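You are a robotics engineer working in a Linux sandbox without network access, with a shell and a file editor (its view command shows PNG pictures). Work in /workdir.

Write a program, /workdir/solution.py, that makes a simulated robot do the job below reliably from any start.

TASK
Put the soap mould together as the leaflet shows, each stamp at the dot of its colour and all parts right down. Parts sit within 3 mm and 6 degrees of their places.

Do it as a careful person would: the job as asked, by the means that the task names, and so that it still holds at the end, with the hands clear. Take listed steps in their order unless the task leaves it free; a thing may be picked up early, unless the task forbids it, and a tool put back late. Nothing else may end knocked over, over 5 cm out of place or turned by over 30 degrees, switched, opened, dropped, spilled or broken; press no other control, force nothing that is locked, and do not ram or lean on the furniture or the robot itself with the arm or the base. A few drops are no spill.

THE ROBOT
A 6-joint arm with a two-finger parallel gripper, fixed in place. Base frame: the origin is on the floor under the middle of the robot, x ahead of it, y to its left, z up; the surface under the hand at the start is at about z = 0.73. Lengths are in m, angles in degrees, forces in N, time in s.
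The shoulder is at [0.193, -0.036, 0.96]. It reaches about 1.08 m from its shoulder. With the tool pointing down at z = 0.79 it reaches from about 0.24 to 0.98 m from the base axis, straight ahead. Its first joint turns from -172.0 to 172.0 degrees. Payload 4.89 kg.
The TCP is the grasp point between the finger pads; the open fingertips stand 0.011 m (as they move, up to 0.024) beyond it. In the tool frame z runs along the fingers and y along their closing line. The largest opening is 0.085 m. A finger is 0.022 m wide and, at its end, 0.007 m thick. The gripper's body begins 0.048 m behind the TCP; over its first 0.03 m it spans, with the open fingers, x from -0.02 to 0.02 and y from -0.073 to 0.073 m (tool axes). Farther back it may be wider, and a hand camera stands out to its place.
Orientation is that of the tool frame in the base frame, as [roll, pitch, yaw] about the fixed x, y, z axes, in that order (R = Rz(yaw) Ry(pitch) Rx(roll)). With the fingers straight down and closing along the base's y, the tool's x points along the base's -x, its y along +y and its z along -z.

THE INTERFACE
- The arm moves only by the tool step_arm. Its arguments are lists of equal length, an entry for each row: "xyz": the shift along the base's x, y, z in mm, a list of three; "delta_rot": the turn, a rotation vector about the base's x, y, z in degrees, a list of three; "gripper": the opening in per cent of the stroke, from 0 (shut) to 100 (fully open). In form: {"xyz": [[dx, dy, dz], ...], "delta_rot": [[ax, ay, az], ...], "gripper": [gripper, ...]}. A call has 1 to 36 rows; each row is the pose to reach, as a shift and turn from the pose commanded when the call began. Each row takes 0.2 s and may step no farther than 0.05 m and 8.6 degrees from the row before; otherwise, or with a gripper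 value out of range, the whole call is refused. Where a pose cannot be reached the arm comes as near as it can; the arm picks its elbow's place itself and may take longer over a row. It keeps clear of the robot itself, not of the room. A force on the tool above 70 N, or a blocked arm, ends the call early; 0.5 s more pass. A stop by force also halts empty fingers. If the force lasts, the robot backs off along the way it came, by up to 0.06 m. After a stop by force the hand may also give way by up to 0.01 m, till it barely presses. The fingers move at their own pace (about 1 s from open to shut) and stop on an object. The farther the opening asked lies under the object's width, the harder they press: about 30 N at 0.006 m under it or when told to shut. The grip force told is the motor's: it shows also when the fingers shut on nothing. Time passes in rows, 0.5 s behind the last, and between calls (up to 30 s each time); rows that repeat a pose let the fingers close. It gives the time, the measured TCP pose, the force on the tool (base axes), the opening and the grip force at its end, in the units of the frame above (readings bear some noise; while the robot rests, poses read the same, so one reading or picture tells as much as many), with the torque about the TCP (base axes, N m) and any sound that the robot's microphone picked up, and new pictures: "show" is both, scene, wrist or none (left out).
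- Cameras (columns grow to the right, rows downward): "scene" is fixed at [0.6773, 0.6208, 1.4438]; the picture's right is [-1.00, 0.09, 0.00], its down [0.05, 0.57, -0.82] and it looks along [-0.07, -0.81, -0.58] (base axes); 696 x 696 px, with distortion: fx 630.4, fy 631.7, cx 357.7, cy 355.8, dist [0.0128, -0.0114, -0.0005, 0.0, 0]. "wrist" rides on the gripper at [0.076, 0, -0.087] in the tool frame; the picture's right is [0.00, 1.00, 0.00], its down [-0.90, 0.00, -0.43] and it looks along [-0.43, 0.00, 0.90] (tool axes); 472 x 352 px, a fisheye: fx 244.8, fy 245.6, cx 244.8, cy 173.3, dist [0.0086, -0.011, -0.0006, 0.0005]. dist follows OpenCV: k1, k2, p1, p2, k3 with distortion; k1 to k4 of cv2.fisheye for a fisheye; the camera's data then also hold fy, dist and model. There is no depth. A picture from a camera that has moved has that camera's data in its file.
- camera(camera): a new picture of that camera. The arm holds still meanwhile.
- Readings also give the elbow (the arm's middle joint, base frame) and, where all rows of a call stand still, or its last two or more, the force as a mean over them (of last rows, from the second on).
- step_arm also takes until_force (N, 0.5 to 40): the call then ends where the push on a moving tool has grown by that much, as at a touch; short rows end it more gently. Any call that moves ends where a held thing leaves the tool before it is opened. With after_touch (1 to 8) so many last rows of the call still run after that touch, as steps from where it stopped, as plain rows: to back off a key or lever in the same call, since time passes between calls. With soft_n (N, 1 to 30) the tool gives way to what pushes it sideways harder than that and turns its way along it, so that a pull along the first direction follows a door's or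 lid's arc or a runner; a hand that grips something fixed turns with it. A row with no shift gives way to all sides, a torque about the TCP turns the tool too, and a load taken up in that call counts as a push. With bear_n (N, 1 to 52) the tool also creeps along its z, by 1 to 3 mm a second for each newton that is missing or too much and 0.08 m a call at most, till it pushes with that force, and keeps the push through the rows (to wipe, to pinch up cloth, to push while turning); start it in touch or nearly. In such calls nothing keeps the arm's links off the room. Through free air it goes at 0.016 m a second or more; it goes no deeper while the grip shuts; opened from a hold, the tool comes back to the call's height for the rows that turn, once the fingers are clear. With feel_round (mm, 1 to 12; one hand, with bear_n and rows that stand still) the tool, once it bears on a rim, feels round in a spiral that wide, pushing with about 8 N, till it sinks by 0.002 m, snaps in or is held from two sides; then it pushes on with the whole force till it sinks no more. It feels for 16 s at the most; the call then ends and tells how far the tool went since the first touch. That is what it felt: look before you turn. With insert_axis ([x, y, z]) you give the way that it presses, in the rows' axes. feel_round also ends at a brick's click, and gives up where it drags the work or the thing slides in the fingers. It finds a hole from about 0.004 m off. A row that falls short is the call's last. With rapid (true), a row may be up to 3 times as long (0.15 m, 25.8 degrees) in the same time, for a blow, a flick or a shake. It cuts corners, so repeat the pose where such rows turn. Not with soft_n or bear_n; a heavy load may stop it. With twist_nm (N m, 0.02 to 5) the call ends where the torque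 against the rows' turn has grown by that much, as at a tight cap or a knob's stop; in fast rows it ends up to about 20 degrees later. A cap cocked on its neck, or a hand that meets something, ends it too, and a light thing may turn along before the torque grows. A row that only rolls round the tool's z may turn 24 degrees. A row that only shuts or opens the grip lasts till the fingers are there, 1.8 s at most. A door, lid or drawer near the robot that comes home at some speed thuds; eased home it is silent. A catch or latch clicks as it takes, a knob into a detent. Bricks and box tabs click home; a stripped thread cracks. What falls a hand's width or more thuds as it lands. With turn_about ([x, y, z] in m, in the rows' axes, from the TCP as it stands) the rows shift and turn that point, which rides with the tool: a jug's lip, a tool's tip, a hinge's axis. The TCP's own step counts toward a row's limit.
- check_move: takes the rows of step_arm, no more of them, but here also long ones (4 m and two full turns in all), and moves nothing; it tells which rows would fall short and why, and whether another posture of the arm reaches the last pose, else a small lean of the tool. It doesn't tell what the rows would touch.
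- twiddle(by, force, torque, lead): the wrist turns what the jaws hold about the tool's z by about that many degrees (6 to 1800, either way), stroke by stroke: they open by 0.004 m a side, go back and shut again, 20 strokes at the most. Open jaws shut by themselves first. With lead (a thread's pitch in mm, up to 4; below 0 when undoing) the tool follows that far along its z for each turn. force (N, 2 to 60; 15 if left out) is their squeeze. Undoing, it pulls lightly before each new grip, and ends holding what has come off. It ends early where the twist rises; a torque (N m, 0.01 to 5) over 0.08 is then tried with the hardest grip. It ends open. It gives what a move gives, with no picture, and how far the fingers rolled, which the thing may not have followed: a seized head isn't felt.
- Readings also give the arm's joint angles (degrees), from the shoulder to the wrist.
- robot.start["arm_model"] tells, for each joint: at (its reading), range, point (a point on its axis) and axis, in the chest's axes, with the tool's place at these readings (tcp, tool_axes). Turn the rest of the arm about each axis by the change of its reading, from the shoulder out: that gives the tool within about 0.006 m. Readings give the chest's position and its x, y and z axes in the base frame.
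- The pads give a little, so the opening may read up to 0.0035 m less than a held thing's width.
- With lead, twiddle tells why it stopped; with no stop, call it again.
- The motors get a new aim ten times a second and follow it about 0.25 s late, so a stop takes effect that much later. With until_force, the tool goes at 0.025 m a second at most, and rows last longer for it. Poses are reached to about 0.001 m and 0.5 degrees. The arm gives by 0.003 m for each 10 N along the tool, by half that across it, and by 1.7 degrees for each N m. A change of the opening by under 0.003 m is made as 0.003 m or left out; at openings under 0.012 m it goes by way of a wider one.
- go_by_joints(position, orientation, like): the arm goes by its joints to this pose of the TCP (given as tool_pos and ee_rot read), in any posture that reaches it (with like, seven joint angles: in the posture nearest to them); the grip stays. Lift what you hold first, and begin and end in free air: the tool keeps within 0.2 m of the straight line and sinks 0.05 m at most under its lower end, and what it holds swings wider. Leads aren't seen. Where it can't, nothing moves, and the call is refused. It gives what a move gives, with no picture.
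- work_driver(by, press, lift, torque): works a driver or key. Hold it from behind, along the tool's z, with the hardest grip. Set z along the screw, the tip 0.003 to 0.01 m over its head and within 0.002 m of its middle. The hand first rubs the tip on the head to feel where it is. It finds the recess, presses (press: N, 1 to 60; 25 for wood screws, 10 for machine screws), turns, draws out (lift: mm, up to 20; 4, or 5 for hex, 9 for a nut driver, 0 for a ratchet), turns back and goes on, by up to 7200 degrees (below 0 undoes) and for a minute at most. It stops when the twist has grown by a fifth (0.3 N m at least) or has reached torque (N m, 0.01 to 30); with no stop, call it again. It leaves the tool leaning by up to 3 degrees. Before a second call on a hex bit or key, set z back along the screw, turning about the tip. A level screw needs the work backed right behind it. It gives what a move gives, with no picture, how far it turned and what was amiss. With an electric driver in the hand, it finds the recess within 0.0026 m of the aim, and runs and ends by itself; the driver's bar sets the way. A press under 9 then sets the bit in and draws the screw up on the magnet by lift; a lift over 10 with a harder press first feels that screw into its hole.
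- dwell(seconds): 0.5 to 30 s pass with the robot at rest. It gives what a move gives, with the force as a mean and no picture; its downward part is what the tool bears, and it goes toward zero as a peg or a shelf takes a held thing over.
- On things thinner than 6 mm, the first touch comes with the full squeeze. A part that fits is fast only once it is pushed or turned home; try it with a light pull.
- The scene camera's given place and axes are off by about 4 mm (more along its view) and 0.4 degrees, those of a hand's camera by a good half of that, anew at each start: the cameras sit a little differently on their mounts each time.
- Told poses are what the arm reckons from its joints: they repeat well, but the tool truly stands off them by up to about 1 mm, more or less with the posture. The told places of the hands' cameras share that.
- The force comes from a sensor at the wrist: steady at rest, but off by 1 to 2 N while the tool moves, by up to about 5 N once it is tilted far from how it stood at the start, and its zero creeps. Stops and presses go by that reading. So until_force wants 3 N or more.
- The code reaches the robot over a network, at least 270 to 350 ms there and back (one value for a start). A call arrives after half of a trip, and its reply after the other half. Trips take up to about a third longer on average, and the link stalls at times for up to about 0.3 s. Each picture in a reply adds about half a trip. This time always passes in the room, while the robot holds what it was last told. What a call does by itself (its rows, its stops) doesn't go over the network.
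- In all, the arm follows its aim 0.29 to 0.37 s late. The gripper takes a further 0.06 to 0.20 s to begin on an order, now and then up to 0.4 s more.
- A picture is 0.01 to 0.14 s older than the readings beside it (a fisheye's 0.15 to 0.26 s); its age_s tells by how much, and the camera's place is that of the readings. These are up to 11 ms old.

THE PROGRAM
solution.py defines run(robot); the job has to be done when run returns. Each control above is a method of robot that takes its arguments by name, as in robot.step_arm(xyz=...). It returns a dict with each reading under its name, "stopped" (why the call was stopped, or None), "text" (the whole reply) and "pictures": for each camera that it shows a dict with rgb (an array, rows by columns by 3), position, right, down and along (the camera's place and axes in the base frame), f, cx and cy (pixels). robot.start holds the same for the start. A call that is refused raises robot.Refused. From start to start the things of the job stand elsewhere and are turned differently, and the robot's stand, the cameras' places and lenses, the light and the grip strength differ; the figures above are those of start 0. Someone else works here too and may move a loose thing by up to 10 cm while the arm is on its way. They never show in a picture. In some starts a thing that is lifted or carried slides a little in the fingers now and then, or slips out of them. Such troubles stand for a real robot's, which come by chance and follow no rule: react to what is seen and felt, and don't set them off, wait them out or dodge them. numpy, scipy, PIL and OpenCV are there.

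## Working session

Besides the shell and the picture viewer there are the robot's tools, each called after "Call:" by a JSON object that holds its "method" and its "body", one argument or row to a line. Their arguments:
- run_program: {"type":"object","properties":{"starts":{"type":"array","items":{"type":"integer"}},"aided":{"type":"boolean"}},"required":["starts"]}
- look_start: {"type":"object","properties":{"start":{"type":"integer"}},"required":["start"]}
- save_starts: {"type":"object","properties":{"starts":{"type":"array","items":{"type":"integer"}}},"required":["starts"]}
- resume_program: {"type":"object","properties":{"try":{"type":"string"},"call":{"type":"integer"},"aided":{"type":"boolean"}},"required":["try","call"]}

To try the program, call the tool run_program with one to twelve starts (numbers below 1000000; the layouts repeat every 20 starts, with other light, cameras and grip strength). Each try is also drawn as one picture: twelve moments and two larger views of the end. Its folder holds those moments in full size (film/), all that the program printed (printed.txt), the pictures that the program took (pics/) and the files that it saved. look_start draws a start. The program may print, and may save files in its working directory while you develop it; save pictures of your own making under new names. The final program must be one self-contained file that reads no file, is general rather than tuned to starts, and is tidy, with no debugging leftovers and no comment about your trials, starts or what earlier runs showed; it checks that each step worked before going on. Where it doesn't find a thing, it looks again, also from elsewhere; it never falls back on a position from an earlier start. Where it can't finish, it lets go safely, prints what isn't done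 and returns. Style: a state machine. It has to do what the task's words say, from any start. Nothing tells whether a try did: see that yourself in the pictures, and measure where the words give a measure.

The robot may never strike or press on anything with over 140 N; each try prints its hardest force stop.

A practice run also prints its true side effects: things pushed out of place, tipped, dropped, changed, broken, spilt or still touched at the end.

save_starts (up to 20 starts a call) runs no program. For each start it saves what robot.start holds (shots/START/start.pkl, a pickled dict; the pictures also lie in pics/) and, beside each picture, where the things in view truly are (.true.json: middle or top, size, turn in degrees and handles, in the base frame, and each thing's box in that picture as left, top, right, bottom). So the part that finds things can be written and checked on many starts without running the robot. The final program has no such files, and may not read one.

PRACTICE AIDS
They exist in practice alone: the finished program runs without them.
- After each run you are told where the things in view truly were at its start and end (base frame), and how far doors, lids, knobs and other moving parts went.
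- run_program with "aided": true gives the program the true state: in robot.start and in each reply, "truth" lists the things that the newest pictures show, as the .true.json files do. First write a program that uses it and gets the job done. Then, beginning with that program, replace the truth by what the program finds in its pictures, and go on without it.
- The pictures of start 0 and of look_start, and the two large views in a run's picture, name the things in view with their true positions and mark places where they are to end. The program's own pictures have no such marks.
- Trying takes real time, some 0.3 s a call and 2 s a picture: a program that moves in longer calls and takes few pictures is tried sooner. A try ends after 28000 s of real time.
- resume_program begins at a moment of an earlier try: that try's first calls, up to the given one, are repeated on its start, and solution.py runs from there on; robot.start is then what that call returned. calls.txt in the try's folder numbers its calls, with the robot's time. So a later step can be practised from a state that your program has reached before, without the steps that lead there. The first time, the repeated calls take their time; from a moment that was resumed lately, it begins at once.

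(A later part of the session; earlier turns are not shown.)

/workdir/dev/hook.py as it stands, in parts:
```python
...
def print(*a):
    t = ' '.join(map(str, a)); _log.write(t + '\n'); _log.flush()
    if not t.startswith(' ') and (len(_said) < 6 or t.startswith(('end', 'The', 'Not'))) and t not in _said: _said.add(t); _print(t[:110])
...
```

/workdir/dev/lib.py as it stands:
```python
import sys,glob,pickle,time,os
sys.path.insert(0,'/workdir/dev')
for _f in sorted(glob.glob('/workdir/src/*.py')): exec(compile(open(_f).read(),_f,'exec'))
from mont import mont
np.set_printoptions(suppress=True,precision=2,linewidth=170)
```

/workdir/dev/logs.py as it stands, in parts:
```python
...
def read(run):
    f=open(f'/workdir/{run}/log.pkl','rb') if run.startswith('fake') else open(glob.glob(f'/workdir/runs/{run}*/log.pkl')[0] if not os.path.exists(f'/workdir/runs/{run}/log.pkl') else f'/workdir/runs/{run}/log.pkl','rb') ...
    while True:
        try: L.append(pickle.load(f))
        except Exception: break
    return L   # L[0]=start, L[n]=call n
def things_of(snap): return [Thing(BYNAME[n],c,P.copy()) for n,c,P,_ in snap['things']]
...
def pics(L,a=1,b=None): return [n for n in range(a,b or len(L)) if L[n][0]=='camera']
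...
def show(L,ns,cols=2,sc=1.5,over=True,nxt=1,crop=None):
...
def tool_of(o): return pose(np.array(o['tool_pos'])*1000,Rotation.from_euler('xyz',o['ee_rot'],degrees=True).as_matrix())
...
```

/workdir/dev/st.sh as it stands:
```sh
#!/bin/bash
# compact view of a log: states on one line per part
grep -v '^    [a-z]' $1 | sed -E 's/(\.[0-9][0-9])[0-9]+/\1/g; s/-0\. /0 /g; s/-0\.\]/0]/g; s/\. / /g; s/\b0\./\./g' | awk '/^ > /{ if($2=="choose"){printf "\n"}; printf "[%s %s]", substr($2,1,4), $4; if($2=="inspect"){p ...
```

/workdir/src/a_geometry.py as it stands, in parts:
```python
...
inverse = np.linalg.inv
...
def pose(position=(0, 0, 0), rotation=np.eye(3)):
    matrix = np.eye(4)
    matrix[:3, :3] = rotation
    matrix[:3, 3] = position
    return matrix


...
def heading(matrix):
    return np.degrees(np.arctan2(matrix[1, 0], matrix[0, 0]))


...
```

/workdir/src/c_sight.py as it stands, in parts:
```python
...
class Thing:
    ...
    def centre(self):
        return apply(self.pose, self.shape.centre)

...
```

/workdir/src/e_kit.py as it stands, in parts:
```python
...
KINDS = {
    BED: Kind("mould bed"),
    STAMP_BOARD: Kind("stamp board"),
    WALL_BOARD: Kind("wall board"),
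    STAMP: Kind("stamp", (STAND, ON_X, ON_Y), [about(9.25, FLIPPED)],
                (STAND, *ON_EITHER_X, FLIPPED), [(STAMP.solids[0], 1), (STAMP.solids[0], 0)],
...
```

```bash
cd /workdir && cat > /tmp/a.py <<'E'
exec(open('/workdir/dev/logs.py').read())
L=read('012_start0')
ps=pics(L)
def told_of(p): return pose(np.array(p['position'])*1000,Rotation.from_matrix(np.array([p[k] for k in ("right","down","along")]).T).as_matrix())
eye=inverse(tool_of(L[0]))@told_of(L[0]['pictures']['wrist'])
print({k:v for k,v in L[ps[30]][2]['pictures']['wrist'].items() if k!='rgb'}, L[ps[30]][2]['taken'], L[ps[30]][2]['text'], L[ps[30]-1][2]['clock'])
for n in ps[14:44]:
    if L[n-1][0]!='step_arm': continue
    T=told_of(L[n][2]['pictures']['wrist'])@inverse(eye); T0=tool_of(L[n-1][2]); k=L[n-1][1]
    Tb=L[n-1][3]['tool']
    xyz=np.array(k['xyz']); last=xyz[-1]-(xyz[-2] if len(xyz)>1 else 0)
    aim=Tb[:3,3]+xyz[-1]
    print(n,L[n][3]['state'][:4],'settle',(T[:3,3]-T0[:3,3]),Rotation.from_matrix(T[:3,:3]@T0[:3,:3].T).as_rotvec(degrees=True),'lastrow',last.round(0),'err',T[:3,3]-aim,k.get('until_force'))
E
python3 /tmp/a.py
```

```text
{'position': array([ 0.57, -0.3 ,  0.9 ]), 'right': array([ 0.73, -0.68,  0.  ]), 'down': array([-0.62, -0.67,  0.42]), 'along': array([-0.28, -0.31, -0.91]), 'f': 244.8, 'cx': 244.8, 'cy': 173.3, 'fy': 245.6, 'dist': array([ 0.01, -0.01, -0.  ,  0.  ]), 'model': 'fisheye', 'age_s': 0.172}  taken 178.7
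31 surv settle [-0.03  0.01 -0.11] [-0.09 -0.06  0.04] lastrow [ 21. -23.  -4.] err [-0.16  0.18 -0.26] None
33 surv settle [-0.16 -0.3   0.06] [-0.07  0.03 -0.02] lastrow [-14.  -4.   2.] err [-0.14 -0.18  0.77] None
35 insp settle [-0.03 -0.39 -0.17] [-0.09 -0.06 -0.06] lastrow [  2.  23. -14.] err [ 0.14 -0.69 -0.41] None
37 insp settle [-0.66 -0.14  0.3 ] [-0.02 -0.12 -0.18] lastrow [ -1.   0. -12.] err [0.08 0.18 0.13] None
42 pick settle [-0.41  0.06 -0.3 ] [-0.16  0.08 -0.05] lastrow [  0.   0. -12.] err [-0.17 -0.24 -0.64] 6.0
44 pick settle [-0.3  -0.11 -0.1 ] [-0.14  0.07 -0.05] lastrow [ 0.  0. -4.] err [-0.32  0.09 -0.18] 6.0
48 carr settle [0.   0.09 0.19] [-0.14  0.06  0.02] lastrow [ 0.  0. 23.] err [-0.2   0.29  0.03] None
51 inse settle [-0.21 -0.3   0.31] [-0.11  0.    0.01] lastrow [  0.   0. -12.] err [ 0.82 -0.92  0.36] 6.0
53 inse settle [-0.5  -0.09  0.48] [-0.14 -0.03  0.01] lastrow [-0.  0. -5.] err [-0.65 -0.    0.64] 6.0
58 veri settle [-0.12 -0.16 -0.07] [-0.09  0.04 -0.01] lastrow [-0. -0. 11.] err [ 0.12  0.16 -2.76] None
62 veri settle [-0.34 -0.1  -0.14] [-0.17  0.07  0.01] lastrow [-8. -6.  2.] err [-0.08 -0.27 -0.21] None
64 insp settle [-0.1   0.17  0.09] [-0.17  0.14  0.07] lastrow [-13.  -2.  -0.] err [-0.33  0.73 -0.22] None
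66 insp settle [-0.21  0.2   0.18] [-0.08  0.1   0.1 ] lastrow [  0.   0. -11.] err [ 0.28 -0.52  0.45] None
71 pick settle [-0.31  0.19 -0.41] [-0.05  0.11 -0.01] lastrow [  0.   0. -12.] err [-0.49  0.42 -0.2 ] 6.0
73 pick settle [-0.28  0.04 -0.06] [-0.09  0.1  -0.01] lastrow [ 0. -0. -4.] err [-0.23 -0.2  -0.63] 6.0
77 carr settle [-0.17  0.35 -0.06] [-0.08  0.09 -0.  ] lastrow [ 0.  0. 23.] err [-0.17 -0.35 -0.09] None
80 inse settle [-0.31 -0.17  0.25] [-0.1  -0.03 -0.  ] lastrow [  0.   0. -12.] err [-0.17 -0.29  0.15] 6.0
82 inse settle [-0.44 -0.21  0.36] [-0.11 -0.04 -0.02] lastrow [-0. -0. -5.] err [-0.32 -0.11  0.46] 6.0
87 veri settle [-0.58 -0.26 -0.16] [-0.07  0.03 -0.  ] lastrow [-2. -2. 11.] err [-0.24 -0.43 -0.27] None
91 veri settle [-0.2  -0.28 -0.04] [-0.18  0.09  0.  ] lastrow [-21. -18.  -7.] err [-0.25 -0.49 -0.44] None
93 insp settle [-0.06 -0.73  0.24] [-0.14  0.1  -0.02] lastrow [-26.  10.   1.] err [-0.23  0.25  0.05] None
95 insp settle [-0.31 -0.17  0.04] [-0.07  0.08  0.05] lastrow [ -0.   0. -11.] err [-0.36 -0.91  0.33] None
100 pick settle [ 0.14 -0.49  0.22] [-0.09 -0.06  0.06] lastrow [  0.   0. -14.] err [ 0.06 -0.36 -0.18] 6.0
102 pick settle [-0.13 -0.27  0.34] [-0.07 -0.1   0.01] lastrow [-1. -1. -4.] err [ 0.05 -0.1   0.75] 6.0
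106 carr settle [ 0.01 -0.33 -0.03] [-0.07 -0.02  0.01] lastrow [ 0.  0. 20.] err [-0.09  0.27  0.33] None
109 inse settle [-0.33 -0.54 -0.07] [-0.13 -0.   -0.  ] lastrow [  0.   0. -14.] err [-0.81 -0.57  0.61] 6.0
111 inse settle [-0.45 -0.16  0.35] [-0.09  0.02 -0.01] lastrow [ 0. -0. -5.] err [-0.51 -0.09  0.13] 6.0
116 veri settle [-0.14 -0.3  -0.28] [-0.19 -0.01 -0.04] lastrow [ 0. -0. 11.] err [-0.31 -0.15 -2.08] None
120 veri settle [-0.11 -0.24  0.02] [-0.1   0.08  0.04] lastrow [-8. -2.  2.] err [-0.02 -0.01 -0.01] None
122 insp settle [-0.21 -0.02  0.04] [-0.12  0.09  0.01] lastrow [-14.   1.  -0.] err [-0.3   0.19  0.95] None
```

```bash
cd /workdir && cat >> dev/logs.py <<'E'
TN={'stamp':'soap stamp','long wall':'long mould','short wall':'short mould','divider':'divider','yoke':'yoke','pin':'pin','mould bed':'bed'}
def truth_of(L,n,thing):
    c=[t for t in L[n][2].get('truth',[]) if TN[KINDS[thing.shape].name] in t['name']]
    if not c: return None
    return min(c,key=lambda t:np.linalg.norm(np.array(t['centre'])*1000-thing.centre))
def part_at(L,n,nxt=1):
    snap=L[min(n+nxt,len(L)-2)][3]
    for t,r in zip(things_of(snap),snap['things']):
        if r[3]:
            if snap['held'] is not None and L[n][3]['held'] is not None: t.pose=L[n][3]['tool']@snap['held']
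            return t
def story(L,a,b,text=False):
    for n in range(a,b):
        name,k,o,snap=L[n]
        if name=='camera':
            p=part_at(L,n); t=p and truth_of(L,n,p)
            if t: print(n,snap['state'][:4],'pic est',p.centre.round(1),'tilt',round(np.degrees(np.arccos(p.pose[2,2])),1),'yaw',round(heading(p.pose)),'| true-est',(np.array(t['centre'])*1000-p.centre).round(1),'tilt',t['tilt'],'yaw',t['yaw'])
        elif snap['state'] not in('survey',):
            opts={x:y for x,y in k.items() if x not in('xyz','delta_rot','gripper')}
            print(n,snap['state'][:4],len(k['xyz']),np.round(k['xyz'][-1],1),opts or '','->',(np.array(o['tool_pos'])*1000-snap['tool'][:3,3]).round(1),'F',o['ft_force'],'op',round(o['opening']*1000,1),(o['stopped'] or '')[:(300 if text else 25)], *([l for l in o['text'].splitlines() if not any(l.startswith(x) for x in ('clock','tool_pos','ee_rot','ft_force','moment','opening','gripper_f','joint','elbow','chest','stopped'))] if text else []))
E
cat > /tmp/a.py <<'E'
exec(open('/workdir/dev/logs.py').read())
L=read('012_start0')
np.set_printoptions(precision=5)
p=L[64][2]['pictures']['wrist']; print(p['position'],p['right'])
np.set_printoptions(precision=2)
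story(L,72,88); print(); story(L,510,537,True)
E
python3 /tmp/a.py
```

```text
[ 0.3249 -0.4569  0.9369] [ 0.0038 -1.      0.0053]
72 pick 10 [ -0.6   0.2 -45.2] {'until_force': 6.0} -> [ -0.5   0.  -45.8] F [-0.2, -0.8, 0.4] op 70.0 
73 pick pic est [ 295.4 -458.2  748.6] tilt 0.5 yaw 135 | true-est [0.6 0.2 0.4] tilt 0 yaw -45.0
74 pick 2 [0. 0. 0.]  -> [0.  0.  0.1] F [-0.7, -0.3, 0.4] op 54.0 
75 lift 4 [ 0.  0. 18.] {'until_force': 20} -> [-0.1  0.2 18. ] F [-0.3, -0.4, -0.4] op 54.0 
76 lift 3 [-0.   0.  68.1]  -> [ 0.  -0.7 68.1] F [-0.4, -0.6, -0.3] op 54.0 
77 carr pic est [ 295.3 -458.7  834.9] tilt 0.5 yaw 135 | true-est [-0.3  0.7  0.1] tilt 0 yaw -45.0
78 carr 22 [223.8 108.  -11.5]  -> [224.1 108.1 -11.5] F [0.0, -0.4, -0.2] op 54.0 
79 carr 3 [ -0.3  -0.1 -34.6] {'until_force': 6.0} -> [ -0.2  -0.2 -34.7] F [-0.1, -0.6, 0.3] op 54.0 
80 inse pic est [ 519.1 -350.8  788.7] tilt 0.2 yaw -133 | true-est [-0.1 -0.2  0.3] tilt 1 yaw 47.0
81 inse 5 [ -0.   -0.3 -22.9] {'until_force': 6.0} -> [  0.1  -0.2 -22.8] F [-0.3, -0.7, 0.0] op 54.0 
82 inse pic est [ 516.5 -353.9  760.1] tilt 11.7 yaw -132 | true-est [2.5 2.9 5.9] tilt 1 yaw 48.0
83 inse 13 [-1.1 -1.2  2.9] {'until_force': 6.0} -> [-0.9 -1.1  3.4] F [-0.3, -0.2, -0.5] op 54.0 
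84 inse 4 [ -0.2  -0.1 -12. ] {'until_force': 14.0} -> [ -0.6   0.  -11.8] F [-0.8, 0.0, 2.8] op 54.0 
85 inse 2 [0. 0. 0.]  -> [ 0.   0.  -0.8] F [-0.5, -0.6, 0.5] op 59.9 
86 inse 4 [-6.6 -7.2 43.9]  -> [-6.3 -7.4 43.8] F [-0.3, -0.5, 0.1] op 59.9 
87 veri pic est [ 518.6 -351.   751.4] tilt 0.0 yaw -133 | true-est [1.4 2.  5.6] tilt 8 yaw 47.0

510 insp 15 [-18.4  15.4   0.1]  -> [-17.9  14.9   0.2] F [-0.7, 0.2, 0.6] op 85.1 
511 insp pic est [ 435.2 -549.4  777.4] tilt 3.5 yaw -135 | true-est [ 0.8  2.4 -0.4] tilt 0 yaw -135.0
512 pick 2 [0. 0. 0.]  -> [ 0.1  0.1 -0.1] F [-0.7, 0.2, 0.6] op 33.3  mean force: [-0.72, 0.37, 0.63]
513 pick 21 [ 40.5  30.8 -35.9]  -> [ 39.7  31.1 -35.8] F [-1.0, -0.4, 0.7] op 33.3 
514 pick pic est [ 434.9 -549.3  777.7] tilt 3.3 yaw -135 | true-est [ 1.1  2.3 -0.7] tilt 0 yaw -135.0
515 pick 10 [  0.1  -3.1 -44.8] {'until_force': 6.0} -> [  0.8  -3.5 -44.7] F [-0.7, -0.2, 0.8] op 33.3 
516 pick pic est [ 434.5 -548.8  777.4] tilt 2.8 yaw -135 | true-est [ 1.5  1.8 -0.4] tilt 0 yaw -135.0
517 pick 2 [0. 0. 0.]  -> [0.  0.1 0.1] F [-0.9, -0.3, 0.4] op 17.1  mean force: [-0.74, -0.21, 0.63]
518 lift 8 [ 1.1  1.3 35. ] {'until_force': 20} -> [ 1.   1.2 35. ] F [-0.9, -0.2, 0.1] op 17.1 
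519 lift 3 [ 0.   0.  50.1]  -> [-0.1  0.2 50.3] F [-0.6, 0.0, -0.1] op 17.1 
520 carr pic est [ 436.3 -548.3  862.8] tilt 3.2 yaw -135 | true-est [0.7 1.3 0.2] tilt 1 yaw -135.0
521 carr 13 [156.2 329.1  -4.2]  -> [155.7 329.6  -4.6] F [-0.8, -0.4, 0.2] op 16.8 
522 inse pic est [ 593.  -217.8  858.6] tilt 0.5 yaw -103 | true-est [0.  2.8 0.4] tilt 3 yaw -114.0
523 inse 5 [ -1.2   0.9 -23.1] {'until_force': 6.0} -> [ -0.6   0.1 -23. ] F [-0.7, -0.4, 0.5] op 16.8 
524 inse pic est [ 592.2 -217.3  835.6] tilt 0.1 yaw -103 | true-est [-0.2  3.3 -0.6] tilt 3 yaw -114.0
525 inse 1 [-0.4  1.  -3.1] {'until_force': 6.0} -> [-1.   1.2 -3.4] F [-0.5, -0.3, 0.3] op 16.8 
526 inse 20 [  0.6  -0.2 -59.7] {'until_force': 14.0} -> [ 0.5 -0.2 -5.5] F [-0.5, -0.1, 0.4] op 16.8 stopped in row 6: the force on the tool changed by as much as was asked; the commanded pose now lies on the row's line, as far along as the tool got
527 inse 3 [0. 0. 0.] {'bear_n': 14.0, 'feel_round': 3, 'insert_axis': [0, 0, -1]} -> [ 0.6  1.5 -2.7] F [-1.8, -1.7, 6.9] op 16.8  mean force: [-1.56, -0.63, 8.18] the tool went since the first touch: [0.0005, 0.0019, -0.0024]
528 reco 2 [ 0.   0.  38.5]  -> [ 0.4  0.9 35.2] F [-0.9, -0.1, 0.4] op 16.8 
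529 carr pic est [ 592.8 -215.2  861.4] tilt 1.7 yaw -103 | true-est [0.2 4.2 1.6] tilt 2 yaw -114.0
530 carr 1 [-1.  -2.5 -2.8]  -> [-0.9 -2.4 -2.6] F [-0.6, -0.4, 0.3] op 16.8 
531 inse pic est [ 591.8 -216.2  858.7] tilt 0.1 yaw -103 | true-est [0.2 4.2 1.3] tilt 4 yaw -114.0
532 inse 5 [  0.1  -0.4 -23.2] {'until_force': 6.0} -> [ -0.1   0.1 -23.3] F [-0.8, -0.6, 0.6] op 16.8 
533 inse pic est [ 591.8 -216.1  835.4] tilt 0.1 yaw -104 | true-est [0.2 4.1 1.6] tilt 4 yaw -114.0
534 inse 1 [ 0.  -0.5 -2.9] {'until_force': 6.0} -> [ 0.  -1.  -2.9] F [-0.7, -0.3, 0.7] op 16.8 
535 inse 21 [  0.    0.5 -60. ] {'until_force': 14.0} -> [ 0.5 -0.7 -7.2] F [-0.5, -0.1, 0.4] op 16.8 stopped in row 6: the force on the tool changed by as much as was asked; the commanded pose now lies on the row's line, as far along as the tool got
536 inse 3 [0. 0. 0.] {'bear_n': 14.0, 'feel_round': 4, 'insert_axis': [0, 0, -1]} -> [ 2.1  2.8 -2.9] F [-1.5, 1.1, 7.5] op 16.5  mean force: [-1.69, -0.4, 8.17] the tool went since the first touch: [0.0023, 0.002, -0.0029]
```

```bash
cd /workdir && cat > /tmp/a.py <<'E'
exec(open('/workdir/dev/logs.py').read())
L=read('012_start0')
story(L,310,330,True); print(); story(L,366,378,True); print(); story(L,396,406,True);print();story(L,426,446)
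E
python3 /tmp/a.py | cut -c1-250
```

```text
310 pick 10 [  0.1   0.2 -44.7] {'until_force': 6.0} -> [ -0.2   0.2 -44.7] F [-0.5, -0.2, 0.5] op 32.5 
311 pick pic est [746.2 -66.8 764.3] tilt 0.5 yaw -42 | true-est [-0.2  0.8 -0.3] tilt 0 yaw -41.0
312 pick 2 [0. 0. 0.]  -> [ 0.   0.1 -0.5] F [-0.4, 0.1, 0.4] op 16.0  mean force: [-0.53, -0.09, 0.43]
313 lift 4 [ 0.  0. 18.] {'until_force': 20} -> [-0.3 -0.2 18.4] F [-0.6, -0.3, -1.3] op 16.0 
314 lift 3 [-0.   0.  68.4]  -> [ 0.2  0.2 68.5] F [-0.4, -0.2, -1.4] op 16.0 
315 carr pic est [745.7 -67.  850.7] tilt 0.7 yaw -42 | true-est [ 0.3 -0.   0.3] tilt 0 yaw -42.0
316 carr 23 [-237.7 -240.5  -11.2]  -> [-237.5 -240.7  -11. ] F [-0.7, -0.3, -0.9] op 16.0 
317 carr 3 [ -0.2   0.2 -35.2] {'until_force': 6.0} -> [ -0.4   0.8 -35.5] F [-0.7, -0.5, -1.0] op 16.0 
318 inse pic est [ 507.8 -306.7  804.2] tilt 0.2 yaw -133 | true-est [ 1.2 -0.3  0.8] tilt 1 yaw -133.0
319 inse 5 [ -0.4  -0.5 -22.7] {'until_force': 6.0} -> [  0.1  -1.3 -23.1] F [-0.1, -0.1, -0.8] op 16.0 
320 inse pic est [ 507.6 -308.   781.1] tilt 0.4 yaw -133 | true-est [ 0.4 -0.   0.9] tilt 1 yaw -133.0
321 inse 1 [-0.4  0.9 -2.6] {'until_force': 6.0} -> [-0.4  0.4 -0.3] F [-0.1, -0.6, 3.9] op 16.0 
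322 inse 5 [ -0.    0.5 -13.8] {'until_force': 14.0} -> [ 0.8  1.1 -9.7] F [-0.1, 2.3, 14.4] op 16.0 
323 inse 3 [0. 0. 0.] {'bear_n': 14.0, 'feel_round': 3, 'insert_axis': [0, 0, -1]} -> [ -0.3  -0.7 -10. ] F [-0.5, -0.5, 0.4] op 16.0 stopped in row 3: it sank and bears again, or is held from two sides; the commanded pose is now the measured one mea
324 inse 2 [0. 0. 0.]  -> [ 0.  -0.1  0. ] F [-0.4, 0.0, 0.3] op 21.6  mean force: [-0.46, -0.21, 0.43]
325 inse 4 [ 0.5 -0.4 45. ]  -> [ 0.5 -0.7 44.8] F [-1.0, -0.2, 0.3] op 21.6 
326 veri pic est [ 507.7 -306.8  761.1] tilt 0.7 yaw -133 | true-est [0.3 0.8 7.9] tilt 0 yaw -133.0
327 veri 1 [ 0.   0.  17.8]  -> [ 0.   0.3 17.5] F [-0.7, -0.6, 0.3] op 21.6 
328 veri 2 [0. 0. 0.]  -> [0.1 0.  0.3] F [-0.6, -0.6, 0.0] op 85.1  mean force: [-0.67, -0.58, 0.22]
329 veri 8 [-50.1  -2.   20.1]  -> [-50.   -1.9  20.4] F [-0.6, 0.0, 0.4] op 85.1 

366 inse pic est [ 507.8 -307.7  804.9] tilt 0.1 yaw -133 | true-est [ 1.2  0.7 -0.9] tilt 1 yaw -133.0
367 inse 5 [  0.2   1.  -23.4] {'until_force': 6.0} -> [  0.7   1.  -23.7] F [-0.8, -0.1, -1.0] op 16.0 
368 inse pic est [ 508.2 -306.4  781.2] tilt 0.1 yaw -133 | true-est [ 0.8 -0.6 -0.2] tilt 1 yaw -133.0
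369 inse 1 [-0.7  0.  -2.7] {'until_force': 6.0} -> [-1.3  0.  -2.3] F [-0.9, -0.3, -0.6] op 16.0 
370 inse 4 [  0.6   0.  -11.9] {'until_force': 14.0} -> [ 1.1  0.  -7.6] F [-2.1, 2.3, 10.8] op 16.0 
371 inse 3 [0. 0. 0.] {'bear_n': 14.0, 'feel_round': 3, 'insert_axis': [0, 0, -1]} -> [-1.   1.  -2.9] F [-0.2, -0.5, 0.9] op 16.0 stopped in row 3: it sank and bears again, or is held from two sides; the commanded pose is now the measured one mean f
372 inse 2 [0. 0. 0.]  -> [0. 0. 0.] F [-0.4, -0.1, 0.1] op 21.6  mean force: [-0.54, -0.29, 0.14]
373 inse 4 [ 0.1  1.1 45. ]  -> [ 0.1  0.6 44.8] F [-0.8, -0.2, -0.3] op 21.6 
374 veri pic est [ 507.  -306.2  768.4] tilt 1.7 yaw -133 | true-est [1.  0.2 0.6] tilt 0 yaw -133.0
375 veri 1 [ 0.  -0.  11.2]  -> [-0.5  0.3 11.5] F [-0.6, 0.0, -0.1] op 21.6 
376 veri 2 [0. 0. 0.]  -> [ 0.   0.  -0.1] F [-0.6, 0.2, -0.2] op 85.1  mean force: [-0.58, -0.05, -0.22]
377 veri 3 [  4.8 -14.5  26.9]  -> [  5.8 -14.7  26.8] F [-0.8, 0.0, 0.2] op 85.1 

396 inse 5 [ -0.7   0.1 -23.2] {'until_force': 6.0} -> [  0.    0.4 -23. ] F [-0.5, -0.1, -1.3] op 16.0 
397 inse pic est [ 560.7 -356.   781.7] tilt 0.3 yaw 47 | true-est [0.3 0.  0.3] tilt 0 yaw 47.0
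398 inse 1 [-0.7 -0.1 -3.2] {'until_force': 6.0} -> [-1.1  0.1 -2.6] F [-0.9, 0.1, -1.0] op 16.0 
399 inse 5 [  0.4  -0.2 -12.1] {'until_force': 14.0} -> [ 0.  -0.8 -8.8] F [-1.8, 0.5, 6.8] op 16.0 
400 inse 2 [0. 0. 0.]  -> [0. 0. 0.] F [-0.8, -0.2, 0.1] op 21.6  mean force: [-0.69, -0.1, 0.34]
401 inse 4 [ 8.   8.6 43.4]  -> [ 8.4  8.7 39.4] F [-1.2, 0.1, -0.3] op 21.6 
402 veri pic est [ 559.7 -356.8  770.3] tilt 0.2 yaw 47 | true-est [ 0.3 -0.2  0.7] tilt 1 yaw 47.0
403 veri 1 [-0.   0.  12.1]  -> [-0.1  0.3 12.1] F [-0.6, 0.0, -0.4] op 21.6 
404 veri 2 [0. 0. 0.]  -> [ 0.  -0.1  0.2] F [-0.7, -0.3, -0.5] op 84.8  mean force: [-0.64, -0.05, -0.36]
405 veri 12 [-67. -24.  29.]  -> [-66.9 -23.4  28.6] F [-0.6, -0.3, 0.3] op 84.8 

426 surv pic est [ 561.2 -359.   770.8] tilt 5.8 yaw 47 | true-est [-1.2  2.   0.2] tilt 1 yaw 47.0
427 insp 18 [-235.3 -451.6  -72.9]  -> [-235.5 -451.9  -72.4] F [-0.4, -0.6, 0.0] op 84.8 
428 insp pic est [ 561.2 -359.   770.8] tilt 5.8 yaw 47 | true-est [-1.2  2.   0.2] tilt 1 yaw 47.0
429 insp 7 [-60.6  44.2   5.9]  -> [-60.5  44.6   5.6] F [-1.1, -0.7, -2.1] op 84.8 
430 insp pic est [ 561.4 -358.4  770.7] tilt 6.3 yaw 47 | true-est [-1.4  1.4  0.3] tilt 1 yaw 47.0
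431 pick 2 [0. 0. 0.]  -> [ 0.1 -0.3  0. ] F [-0.8, -0.6, -2.3] op 31.9 
432 pick 16 [ 16.7 -17.7 -44.9]  -> [ 17.2 -17.9 -44.8] F [-0.8, -0.4, 0.7] op 31.9 
433 pick pic est [ 559.9 -356.8  771. ] tilt 1.5 yaw 47 | true-est [ 0.1 -0.2 -0. ] tilt 1 yaw 47.0
434 pick 12 [  3.1  -3.4 -44.3] {'until_force': 6.0} -> [  2.9  -3.  -44.7] F [-0.7, -0.3, 0.5] op 31.9 
435 pick pic est [ 559.9 -356.9  771. ] tilt 1.7 yaw 47 | true-est [ 0.1 -0.1 -0. ] tilt 1 yaw 47.0
436 pick 2 [0. 0. 0.]  -> [0.1 0.  0.5] F [-0.5, -0.5, 0.5] op 16.0 
437 lift 4 [ 0.  0. 18.] {'until_force': 20} -> [-0.3  0.3 18. ] F [-0.6, -0.4, -1.3] op 16.0 
438 lift 3 [ 0.   0.  62.8]  -> [ 0.1 -0.3 62.3] F [-0.7, -0.3, -1.4] op 16.0 
439 carr pic est [ 559.5 -356.6  851.8] tilt 1.4 yaw 47 | true-est [0.5 0.6 0.2] tilt 1 yaw 47.0
440 carr 1 [  0.6  -0.4 -11.8]  -> [  1.1  -0.2 -11.8] F [-0.5, -0.8, -0.8] op 16.0 
441 carr 4 [  0.1  -0.1 -35.5] {'until_force': 6.0} -> [ -0.4  -0.6 -35.3] F [-0.6, -0.3, -0.7] op 16.0 
442 inse pic est [ 559.7 -356.4  804.7] tilt 0.1 yaw 47 | true-est [ 0.3  0.4 -0.7] tilt 1 yaw 47.0
443 inse 5 [  0.8   1.1 -23.2] {'until_force': 6.0} -> [  0.7   1.4 -22.9] F [-0.9, 0.1, 0.1] op 16.0 
444 inse pic est [ 560.5 -355.1  781.8] tilt 0.1 yaw 47 | true-est [ 0.5  0.1 -0.8] tilt 1 yaw 47.0
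445 inse 1 [-0.2 -0.  -3.3] {'until_force': 6.0} -> [0.1 0.  0. ] F [-0.5, 0.2, 0.7] op 16.0 stopped in row 1: the for
```

```bash
cd /workdir && dev/st.sh runs/012_start1/log.txt 900 | sed -E 's/ bed \.[0-9]+ [0-9]+ \[[^]]*\]//g'
```

```text
[find 0] bed .7[cali 2] cal [.72 .58 .72] 1.0 [.34 .32 .11] [116 114 114.][surv 8] found 2 17
[choo 32] costs [2.38 2.42 2.22 2.13][insp 32]pink s inspect .75 [ 371.9 -408.7 737.1] [ .02 0 1 ] plan 2.1 seat lean [1 .][pick 36] grip 42.0 42.1 [-.09 .73 0 .3 .32 -.03][lift 44][carr 46] held .45 68 [ .06 .01 -.15] SLID .92 [-.55 0 -.35 0 -.89 -.03][inse 49] held .3 67 [ .24 -.03 .11] SLID .54 [-2.99 .12 -.58 .03 -1.35 .03] held .46 63 [ .16 -.01 .07] in [-.03 -.99 3.75 .27 .22 .12] FELT [-1.2 -1.73 -.32 -1.91 .83 -1.27][veri 57] verify [.65 .38] .79
[choo 62] costs [2.38 2.42 2.41][insp 62]purple s inspect .72 [ 407.9 -557.9 748.9] [0 0 1.] plan 2.4 seat lean [0 .][pick 66] grip 54.0 54.1 [ .42 -.09 -.27 .33 .21 -.09][lift 74][carr 76] held .69 108 [-.2 .08 -.18][inse 79] held .83 108 [ .21 .04 -.02] held .75 108 [ .1 -.03 .07] in [-.26 -.52 .52 -.19 .31 .22][veri 86] verify [.29 .58] .81
[choo 91] costs [2.42 2.41][insp 91]yellow s inspect .87 [ 523.1 -471.2 748.7] [0 .01 1 ] plan 2.4 seat lean [0 .][pick 95] grip 54.0 54.1 [-.29 .46 -.44 -.17 .22 -.08][lift 103][carr 105] held .12 118 [ .41 -.12 .41] SLID .93 [ .3 -.07 3.43 .05 -2.38 -.05][inse 108] held .52 120 [ .18 .11 -.24] SLID .83 [ .31 .13 .49 -.01 -.59 -.08] held .92 118 [ .09 -.06 -.04] in [ .46 .05 -.19 -.07 .05 .04][veri 115] verify [.46 .3 ] .95
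[choo 120] costs [2.42][insp 120]green s inspect .85 [ 436.6 -446.9 748.8] [0 .01 1 ] plan 2.4 seat lean [0 .][pick 124] pick: the green stamp is not where it was[reco 129][surv 130] found 2 17
[choo 151] costs [2.65][insp 151]green s inspect .86 [ 395.5 -478.4 748.5] [0 .01 1 ] plan 2.4 seat lean [0 .][pick 155] grip 54.0 54.1 [ .34 -.17 -.64 -.07 .17 .12][lift 163][carr 165] held .79 108 [ .11 .23 -.19][inse 168] held .7 107 [-.11 -.12 .12] held .85 108 [ .12 -.15 .08] in [ .14 -.23 1.17 .14 -.03 -.07] FELT [ 1.53 -.29 .27 -.16 .47 .03][veri 176] verify [1.23 .31] .85
[choo 181] costs [5.58 .48][insp 181]long w inspect .82 [914.3 -89.5 764 ] [0 0 1.] plan .5 seat lean [0 .][pick 185] grip 16.0 16.1 [ .5 .55 -.31 .67 -.18 .11][lift 192][carr 194] held .85 107 [.11 .06 .07][inse 197] held .76 111 [-.35 -.14 0 ] held .91 113 [ .14 -.01 .02] in [-.46 -.26 -.44 .19 .12 -.07][veri 204] verify [.83 .97] .3
[choo 209] costs [5.58][insp 209]long w inspect .64 [1045.7 -69.6 752.4] [0 0 1.] plan 5.5 seat lean [30 30.][pick 213] grip 16.0 16.1 [-.24 .05 -.4 .2 .38 -.23][lift 220][carr 222] held .83 138 [ .33 .14 -.14][inse 225] held .89 140 [-.04 -.03 .02] held .9 140 [-.07 -.02 0 ] in [ .1 -.5 3.32 -.11 .48 .22] FELT [ .19 -1.32 .15 -.62 1.18 .53][veri 233] verify [1.68 3.59] .42 verify: the long wall does not sit right[reco 238][surv 238] found 2 17
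[choo 258] costs [-99.53][insp 258]long w inspect .37 [ 725.2 -384.2 769.6] [0 0 1.] plan .4 seat lean [0 .][pick 262] grip 16.0 16.1 [-.24 -.21 -.68 .15 .15 .05][lift 268][carr 270] held .84 112 [.4 .11 .01][inse 273] held .87 111 [ .34 .09 -.01] held .84 111 [-.25 -.11 -.02] in [ .45 -.54 3.23 .41 -.15 .32] FELT [ .88 .02 -1.67 -.39 -.95 -.09][veri 281] verify [.57 .35] .58
[choo 286] costs [2.25 2.26 2.26 2.25][insp 286]pin  inspect .63 [ 477.7 -707.4 777.9] [-.02 -.02 1 ] plan 2.2 seat lean [2 .][pick 290] grip 16.8 17.3 [ .03 .47 .12 -1.48 .28 -.26][lift 296] lift: the pin slipped out of the fingers[reco 297][surv 297] seat long wall None .57 seat long wall [2 3.62] .65 found 2 17
[choo 318] costs [2.34 2.2 2.26 2.21][insp 318]pin  inspect .71 [ 563.4 -643.5 777.9] [.02 .01 1 ] plan 2.3 seat lean [1 .][pick 322] grip 16.8 16.8 [ .18 .09 -.5 .01 -.26 .04][lift 328][carr 330] held .61 24 [-.06 .05 0 ][inse 332] held .46 35 [ .01 -.08 0 ] held .43 35 [-.04 -.07 0 ] in [ .57 -.4 -.88 -.06 -.11 .02][veri 339] verify [.86 .89] .76
[choo 343] costs [2.26 2.25 2.24][insp 343]pin  inspect .71 [ 476.6 -709.2 778.6] [ .05 0 1 ] plan 2.3 seat lean [3 .][pick 347] grip 16.8 16.8 [-.85 -.19 -.45 -.32 -.33 .12][lift 353][carr 355] held .74 30 [-.04 .05 0 ][inse 357] held .66 42 [ .21 -.18 -.01] held .81 42 [ .23 -.13 -.01] in [ .03 1.19 52.66 .26 -.03 -.06] FELT [-1.67 1.52 50.26 .16 -.24 -1.15] insert: the pin stopped 50 mm short of its seat[reco 363][carr 364] held .47 42 [-.26 .35 .01] SLID .86 [ .7 -.23 -2.84 .39 -1.09 .01] carry: no place to put the part down[reco 365][surv 366] found 2 17[carr 386] held .51 42 [ .02 -.08 0 ] SLID .89 [-.49 .03 1.99 -.06 -.61 0 ][inse 388] held .73 43 [-.11 -.01 0 ] held .42 43 [-.03 -.03 0 ] SLID .87 [ .24 -.01 1.27 -.03 .29 0 ] in [ .3 .17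 -1.05 .
[choo 399] costs [2.26 2.27][insp 399]pin  inspect .71 [ 605.4 -611.6 778.7] [.06 .01 1 ] plan 2.3 seat lean [3 .][pick 403] grip 16.8 16.8 [ .32 .63 -1.1 .14 -.66 -.1 ][lift 409][carr 411] held .82 32 [-.03 -.04 0 ][inse 413] held .71 45 [.01 .06 0 ] held .45 45 [ .05 -.14 0 ] SLID .85 [ .57 .09 .74 -.1 -.3 0 ] in [ .37 .27 51.7 -.12 -.06 .07] FELT [-2.1 -.11 48.1 -.51 -.06 .97] insert: the pin stopped 48 mm short of its seat[reco 419][carr 420] held .35 44 [-.19 .14 0 ] SLID .77 [-.81 -.06 -4.6 .2 -.53 0 ] carry: no place to put the part down[reco 421][surv 421] found 2 17[carr 441] held .6 41 [ .06 -.12 0 ] carry: no place to put the part down[reco 442][surv 442] found 2 17[carr 462] held .61 39 [ .12 -.08 0 ] carry: no place to put the part down[reco 463][surv 463] survey
[choo 491] costs [ 2.6 17.54][insp 491]pin  inspect .7 [ 520.4 -676.4 777.7] [.02 .01 1 ] plan 2.4 seat lean [1 .][pick 495] grip 16.8 16.8 [-.06 .13 .03 -.39 -.19 -.15][lift 501][carr 503] held .7 24 [ .27 -.22 0 ][inse 505] held .76 32 [-.03 .03 0 ] held .64 31 [ .03 -.08 0 ] in [ .37 -.05 -1.11 -.16 -.13 -.3 ][veri 512] verify [.97 .31] .66
[choo 516] costs [17.44][insp 516]pin  inspect .44 [ 409.3 -375.1 737.9] [.15 .99 .03] plan 17.1 table lean [9 .][pick 520] grip 16.8 16.8 [-.91 -.02 .02 .14 2.51 1.5 ][lift 528][carr 530] held .62 28 [ .17 -.02 -.08][set_ 531] held .77 34 [-.04 0 0 ] down -.58[insp 538]pin  inspect .53 [ 552 -258 737.6] [0 1 .05] plan 10.1 seat lean [57 30.][pick 544] grip 16.8 16.8 [-.15 -.02 .27 -.05 -.15 .07][lift 552][carr 554] held .89 58 [ .09 -.28 .14][inse 556] held .77 64 [ 0 -.01 .01] held .65 64 [ .24 -.15 .03] in [-.07 -.54 -.03 -.15 -.04 -.08][veri 563] verify [.35 .89] .62
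[choo 567] costs [.9 .27][insp 567]short w inspect .83 [ 806.8 -157.3 762 ] [ 0 0 1.] plan .3 seat lean [0 .][pick 571] grip 12.0 12.0 [ .43 -.48 -.55 -.18 .08 .09][lift 578][carr 580] held .74 45 [.23 .18 .1 ][inse 582] held .53 45 [ .15 -.03 .17] SLID .81 [-.77 .09 3.93 -.11 .63 .13] held .67 44 [-.38 .03 -.24] in [-.06 -.62 -2.37 -.09 -.1 -.16][veri 589] verify None .17 verify: the short wall does not sit right[reco 594][surv 594] found 2 17
[choo 614] costs [ 1.62 -99.77][insp 614]short w inspect .33 [ 627.8 -428.3 771.6] [.01 0 1 ] plan .3 seat lean [0 .][pick 618] pick: the short wall is not where it was[reco 623][surv 624] found 2 17
[choo 645] costs [ 1.64 -99.92][insp 645]short w inspect .25 [ 628.2 -430.2 771 ] [-.02 0 1 ] inspect: the short wall is not where it was[reco 649][surv 650] seat pink stamp None .54 seat long wall None .62 seat long wall [1.27 .68] .67 found 2 17
[choo 670] costs [ 1.42 -99.3 ][insp 670]short w inspect .16 [ 627.7 -428.4 771.9] [.01 0 1 ] inspect: the short wall is not where it was[reco 674][surv 674] found 2 17
[choo 694] costs [ 1.45 -99.39][insp 694]short w inspect .54 [ 627.7 -428.4 771.8] [.01 0 1 ] plan .4 seat lean [0 .][pick 698] grip 12.0 12.0 [ .43 .63 .12 -.1 .11 -.07][lift 704][carr 706] held .79 13 [.35 .05 .22][inse 708] held .94 37 [-.19 -.06 -.11] held .87 37 [.06 0 .08] in [-.09 -.4 -.72 -.19 .09 .21][veri 715] verify [1.8 .68] .68
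[choo 720] costs [1.01][insp 720]short w inspect .72 [ 966.7 -299.8 749.5] [0 0 1.] plan 1.1 seat lean [15 15.][pick 724] grip 12.0 12.0 [ .08 -.43 .18 -.39 .11 -.19][lift 731][carr 733] held .8 56 [.1 .31 .03][inse 735] held .79 55 [.23 .09 .13] held .78 56 [.09 .06 .01] in [ .2 .32 -.45 .09 .08 -.11][veri 742] verify [.87 .59] .75
[choo 747] costs [.08 .09 .1 ][insp 747]divider  inspect .86 [ 545.5 -556.7 769.5] [ 0 0 1.] plan .1 seat lean [0 .][pick 751] grip 4.0 3.9 [ .04 -.01 -.48 -.11 -.26 .28][lift 759][carr 761] held .66 27 [.05 .04 .01][inse 763] held .66 32 [-.09 -.04 -.07] held .72 32 [.06 .05 .04] in [-.67 -.35 -.09 -.34 .15 -.1 ][veri 770] verify None .05 verify: the divider does not sit right[reco 775][surv 775] seat pink stamp None .63 found 2 17
[choo 795] costs [.33 .35 inf][insp 795]divider  inspect .78 [ 494.1 -596.3 768.9] [0 0 1.] plan .2 seat lean [0 .][pick 799] grip 4.0 3.9 [ .72 .08 -.19 -.33 -.26 .5 ][lift 806][carr 808] held .63 26 [-.11 -.07 -.06][inse 810] held .74 29 [.14 0 .08] insert: the way down is not free (stopped in row 5: the force on the tool changed by as much as was asked; the commanded pose now lies on the row's line, as far along as the tool got)[reco 812][surv 813] seat pink stamp None .55 seat long wall [1.63 .69] .71 found 2 17[carr 833] held .73 29 [.15 .13 .08][inse 835] held .8 28 [0 -.03 .01] insert: the way down is not free (stopped in row 5: the force on the tool changed by as much as was asked; the commanded pose now lies on the row's line, as far along as the tool got)[reco 837][surv 838] bed .55 3188 [ .27 
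[choo 937] costs [1.07 4.64 inf][insp 937]divider  inspect .74 [ 442.2 -635.3 769 ] [0 0 1.] plan .3 seat lean [0 .][pick 941] grip 4.0 3.9 [ .52 -.27 -.06 -.49 -.38 .07][lift 948][carr 950] held .66 35 [.07 .1 .04] carry: the divider slipped out of the fingers[reco 952][surv 952] seat pink stamp None .63 found 2 17
[choo 973] ), -1) + grasps.costs): ~~~~~~~~~~~~~^^^^^^^^^^^^^^^^^^ ValueError: cannot reshape array of size 0 into shape (0,newaxis)  Traceback (most recent call last): File "solution.py", line 1861, in run ~~~~~~~^^ File "solution.py", line 1426, in run File "solution.py", line 1858, in g File "solution.py", line 1684, in choose File "solution.py", line 1340, in plan File "solution.py", line 1326, in onward ~~~~~~~~~~~~~~~^^^^^^^^^^^^^^^^ File "solution.py", line 1316, in onto_table ~~~~~~~~~^^^^^^^^^^^^^^^^^^^^^^^^^^^^^^^^^^^^^^^^^^^ File "solution.py", line 1278, in puts ~~~~~~~~~~~~~^^^^^^^^^^^^^^^^^^ ValueError: cannot reshape array of size 0 into shape (0,newaxis) end calls 973 pics 389 t 2033 cpu 172 loose 5
```

```bash
cd /workdir && cat > /tmp/a.py <<'E'
exec(open('/workdir/dev/logs.py').read())
R=[]
for run in ['012_start0','012_start1','012_start4','012_start5']:
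    L=read(run); aim=tool_of(L[0]); prev=np.zeros(6); ok=True
    for n in range(1,len(L)-1):
        name,k,o,s=L[n]
        if name!='step_arm': continue
        T=tool_of(o); new=pose(aim[:3,3]+k['xyz'][-1],Rotation.from_rotvec(k['delta_rot'][-1],degrees=True).as_matrix()@aim[:3,:3])
        err=np.r_[T[:3,3]-new[:3,3],Rotation.from_matrix(T[:3,:3]@new[:3,:3].T).as_rotvec(degrees=True)]
        if o['stopped'] or 'bear_n' in k or np.linalg.norm(err[:3])>6: aim=T; prev=None; continue
        F=np.linalg.norm(o['ft_force'])
        if prev is not None and F<2.5: R.append((np.linalg.norm(k['xyz'][-1]),np.linalg.norm(k['delta_rot'][-1]),*k['xyz'][-1],*prev,*err,s['state']=='insert',n,int(run[-1])))
        aim=new; prev=err if F<2.5 else None
R=np.array(R); pickle.dump(R,open('/tmp/R.pkl','wb'))
for lo,hi in ((0,.1),(.1,2),(2,6),(6,20),(20,30),(30,60),(60,1000)):
    S=R[(R[:,0]>=lo)&(R[:,0]<hi)&((R[:,1]<2)|(lo>=60))]
    if len(S)>2: print(lo,hi,len(S),'diff sd',(S[:,11:17]-S[:,5:11]).std(0),'mean',(S[:,11:17]-S[:,5:11]).mean(0)[:3])
L=None
S=R[(R[:,-1]==0)&(R[:,-2]>8)&(R[:,-2]<125)]
for r in S: print(int(r[-2]),r[2:5].round(1),round(r[1],1),'err',r[11:17].round(2))
E
python3 /tmp/a.py | cut -c1-250
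```

```text
0 0.1 173 diff sd [0.13 0.12 0.2  0.09 0.09 0.13] mean [ 0.01 -0.02  0.04]
0.1 2 4 diff sd [0.11 0.22 0.47 0.12 0.04 0.09] mean [-0.03 -0.05 -0.03]
2 6 71 diff sd [0.36 0.31 0.43 0.21 0.18 0.16] mean [-0.05 -0.01  0.06]
6 20 92 diff sd [0.27 0.29 0.33 0.09 0.09 0.09] mean [-0.03  0.07 -0.07]
20 30 87 diff sd [0.37 0.36 0.44 0.17 0.19 0.17] mean [ 0.01 -0.01  0.06]
30 60 201 diff sd [0.43 0.43 0.83 0.14 0.14 0.11] mean [-0.02  0.02 -0.35]
60 1000 1026 diff sd [0.41 0.45 0.46 0.21 0.23 0.19] mean [-0.01 -0.    0.01]
9 [190.2 483.2  61.6] 146.0 err [-0.44  0.2  -0.43  0.14  0.12 -0.08]
10 [-1.  15.4  2.7] 4.2 err [-0.11 -0.2   0.22 -0.15  0.07  0.04]
12 [ 108.9 -179.7   11.4] 20.7 err [-0.22 -0.57 -0.14 -0.04  0.1   0.12]
14 [-218.   -62.5  -32.6] 40.8 err [-0.2   0.37  0.03 -0.13 -0.2  -0.22]
16 [-178.6   -2.3   31.2] 40.6 err [-0.9  -0.24  0.03 -0.04 -0.11 -0.09]
18 [ 268.  -251.9  -37.1] 41.8 err [-0.11 -0.43 -0.34  0.03 -0.18  0.1 ]
20 [-282.1   66.3   34.9] 41.0 err [-0.53 -0.05 -0.47  0.09  0.06  0.18]
22 [ 207.2 -244.   -32.8] 31.0 err [-0.39 -0.42 -0.2  -0.12  0.03  0.16]
24 [-208.   163.1   -1.9] 23.0 err [-0.35  0.29 -0.07 -0.29 -0.07  0.13]
26 [  -0.3 -192.5   26.8] 23.8 err [-0.07  0.09  0.14  0.22 -0.09  0.11]
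28 [-188.2   88.7    9.4] 29.6 err [ 0.02 -0.14 -0.23  0.07 -0.11 -0.07]
30 [  97.7 -254.1  -31.2] 42.8 err [-0.12  0.03 -0.38 -0.03 -0.13 -0.14]
32 [-168.2  -43.6   22.1] 57.0 err [-0.09  0.15  0.34 -0.04 -0.09  0.18]
34 [  23.1  131.8 -108. ] 20.2 err [ 0.07 -0.15  0.09  0.21 -0.26 -0.  ]
36 [-11.8   0.2  -0.4] 79.2 err [ 0.81  0.17 -0.07 -0.23  0.07  0.06]
38 [ 0.   0.  12.1] 0.0 err [-0.39  0.37 -0.61 -0.07 -0.09 -0.16]
39 [0. 0. 0.] 0.0 err [-0.49  0.37 -0.61 -0.07 -0.09 -0.16]
40 [ 10.7  44.6 -22.4] 48.7 err [-0.45  0.17  0.12 -0.13 -0.11 -0.03]
41 [ -0.    0.2 -24.1] 0.1 err [-0.2  -0.13 -0.22 -0.12 -0.03  0.17]
43 [  0.    0.4 -44.8] 0.2 err [-0.22  0.06 -0.31 -0.01 -0.01  0.3 ]
45 [0. 0. 0.] 0.0 err [-0.22 -0.04 -0.11 -0.1   0.04 -0.1 ]
46 [-0.  0. 18.] 0.0 err [-0.32 -0.04 -0.31 -0.01 -0.01 -0.1 ]
47 [ 0.   0.  68.2] 0.0 err [-0.52  0.16 -0.47 -0.01 -0.01 -0.1 ]
49 [380.4 268.9 -11.4] 72.7 err [-0.78  0.14 -0.59 -0.1  -0.23  0.05]
50 [  0.3   0.  -34.5] 0.3 err [ 0.26 -0.48 -0.53 -0.23 -0.03  0.1 ]
52 [ -1.3   1.  -23.1] 0.2 err [ 0.11 -0.39 -0.37  0.14  0.11  0.06]
54 [ 0.  -0.2 -3.4] 1.5 err [-0.21 -0.7  -0.52  0.08 -0.05  0.06]
57 [-0.7 -0.9 45. ] 0.0 err [-0.39 -0.5  -0.16 -0.08  0.15  0.06]
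59 [ 0.   0.  30.2] 0.0 err [-0.29 -0.4  -0.07 -0.08  0.15  0.06]
60 [0. 0. 0.] 0.0 err [-0.29 -0.4   0.03 -0.01  0.22  0.06]
61 [-39.3 -29.6   8.3] 17.4 err [-0.03 -0.56 -0.04  0.21 -0.05  0.06]
63 [-295.3 -148.5   -5.3] 30.0 err [-0.26 -0.01 -0.35 -0.04 -0.04  0.16]
65 [ 0.1 11.1 -0.4] 79.5 err [ 0.23 -0.72 -0.08  0.    0.04  0.15]
67 [-0.   0.  10.9] 0.0 err [-0.07 -0.42 -0.59 -0.12  0.1   0.27]
68 [0. 0. 0.] 0.0 err [-0.07 -0.32 -0.59  0.    0.04 -0.15]
69 [ 47.1 -10.6 -22.5] 41.1 err [-0.24  0.01 -0.27  0.09  0.14  0.04]
70 [  0.2  -0.3 -23.7] 0.3 err [-0.41  0.24 -0.07  0.15  0.25  0.22]
72 [ -0.6   0.2 -45.2] 1.6 err [-0.36 -0.   -0.64  0.03 -0.07 -0.15]
74 [0. 0. 0.] 0.0 err [-0.36 -0.   -0.54  0.03 -0.07 -0.15]
75 [ 0.  0. 18.] 0.0 err [-0.46  0.2  -0.54  0.03 -0.07 -0.15]
76 [-0.   0.  68.1] 0.0 err [-0.46 -0.5  -0.57  0.03 -0.07 -0.15]
78 [223.8 108.  -11.5] 92.7 err [-0.11 -0.42 -0.56 -0.01 -0.06 -0.24]
79 [ -0.3  -0.1 -34.6] 0.2 err [ 0.03 -0.53 -0.66 -0.09 -0.16 -0.34]
81 [ -0.   -0.3 -22.9] 0.2 err [ 0.15 -0.43 -0.56 -0.2  -0.27  0.02]
83 [-1.1 -1.2  2.9] 11.7 err [ 0.32 -0.29 -0.07 -0.18  0.04  0.11]
86 [-6.6 -7.2 43.9] 0.0 err [ 0.24 -0.31 -0.79 -0.22 -0.01 -0.19]
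88 [ 0.   0.  28.3] 0.0 err [ 0.24 -0.21  0.04 -0.22 -0.01 -0.19]
89 [0. 0. 0.] 0.0 err [ 0.24 -0.21 -0.06 -0.16  0.06 -0.17]
90 [-41.8 -38.  -11. ] 2.5 err [ 0.19 -0.42 -0.46  0.34 -0.01 -0.2 ]
92 [-231.5   23.8   12.6] 20.7 err [ 0.02  0.55 -0.65 -0.08 -0.1  -0.15]
94 [-0.6 -2.3 -0.5] 65.9 err [-0.03 -0.19 -0.36  0.04  0.26 -0.03]
96 [-0.   0.  10.5] 0.0 err [-0.03 -0.29 -0.35 -0.09  0.21 -0.01]
97 [0. 0. 0.] 0.0 err [-0.03 -0.29 -0.45  0.04  0.26  0.07]
98 [ 73.4  49.7 -11.8] 141.3 err [-0.11 -0.36 -0.26  0.24  0.2   0.05]
99 [  0.1   0.1 -41.4] 0.6 err [-0.2  -0.23 -0.65  0.12  0.11 -0.13]
101 [-14.3 -15.  -39.7] 0.7 err [-0.02 -0.06 -0.24 -0.14 -0.03 -0.2 ]
103 [0. 0. 0.] 0.0 err [-0.02  0.04 -0.14 -0.14 -0.03 -0.2 ]
104 [ 0. -0. 18.] 0.0 err [-0.22 -0.66 -0.44 -0.14 -0.03 -0.2 ]
105 [ 0.  -0.  80.6] 0.0 err [-0.32 -0.06 -0.09 -0.1  -0.12 -0.19]
107 [249.7  19.  -14. ] 69.5 err [ 0.8  -0.59 -0.84  0.12  0.04 -0.04]
108 [ -1.1   0.5 -40.1] 0.3 err [ 0.32 -0.62 -0.15  0.3   0.07  0.15]
110 [  0.3  -0.1 -23.7] 0.2 err [ 0.25 -0.54 -0.37 -0.09  0.08 -0.24]
112 [ 0.3  0.  -2.8] 0.6 err [-0.44 -0.67 -0.79  0.05  0.08 -0.15]
115 [ 0.2 -0.  45. ] 0.0 err [-0.3  -0.65 -0.4  -0.08 -0.08 -0.06]
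117 [ 0.   0.  27.1] 0.0 err [-0.3  -0.55 -0.9  -0.08 -0.08 -0.06]
118 [0. 0. 0.] 0.0 err [-0.2  -0.65 -0.9  -0.08 -0.08 -0.06]
119 [-39.2 -12.6   8.3] 17.5 err [-0.11 -0.42 -0.94 -0.02 -0.   -0.06]
121 [-399.9 -135.1   -4.6] 33.0 err [-0.2  -0.21 -0.02 -0.03 -0.09  0.15]
123 [62.3  2.  -6.7] 148.6 err [ 0.42 -0.22 -0.94 -0.07  0.    0.06]
```

```bash
cd /workdir && cat > /tmp/a.py <<'E'
exec(open('/workdir/dev/logs.py').read())
L=read('012_start0')
show(L,[320,397,402,406],cols=2,sc=2,over=False)
E
python3 /tmp/a.py | cut -c1-250
```

```text
(no output)
```

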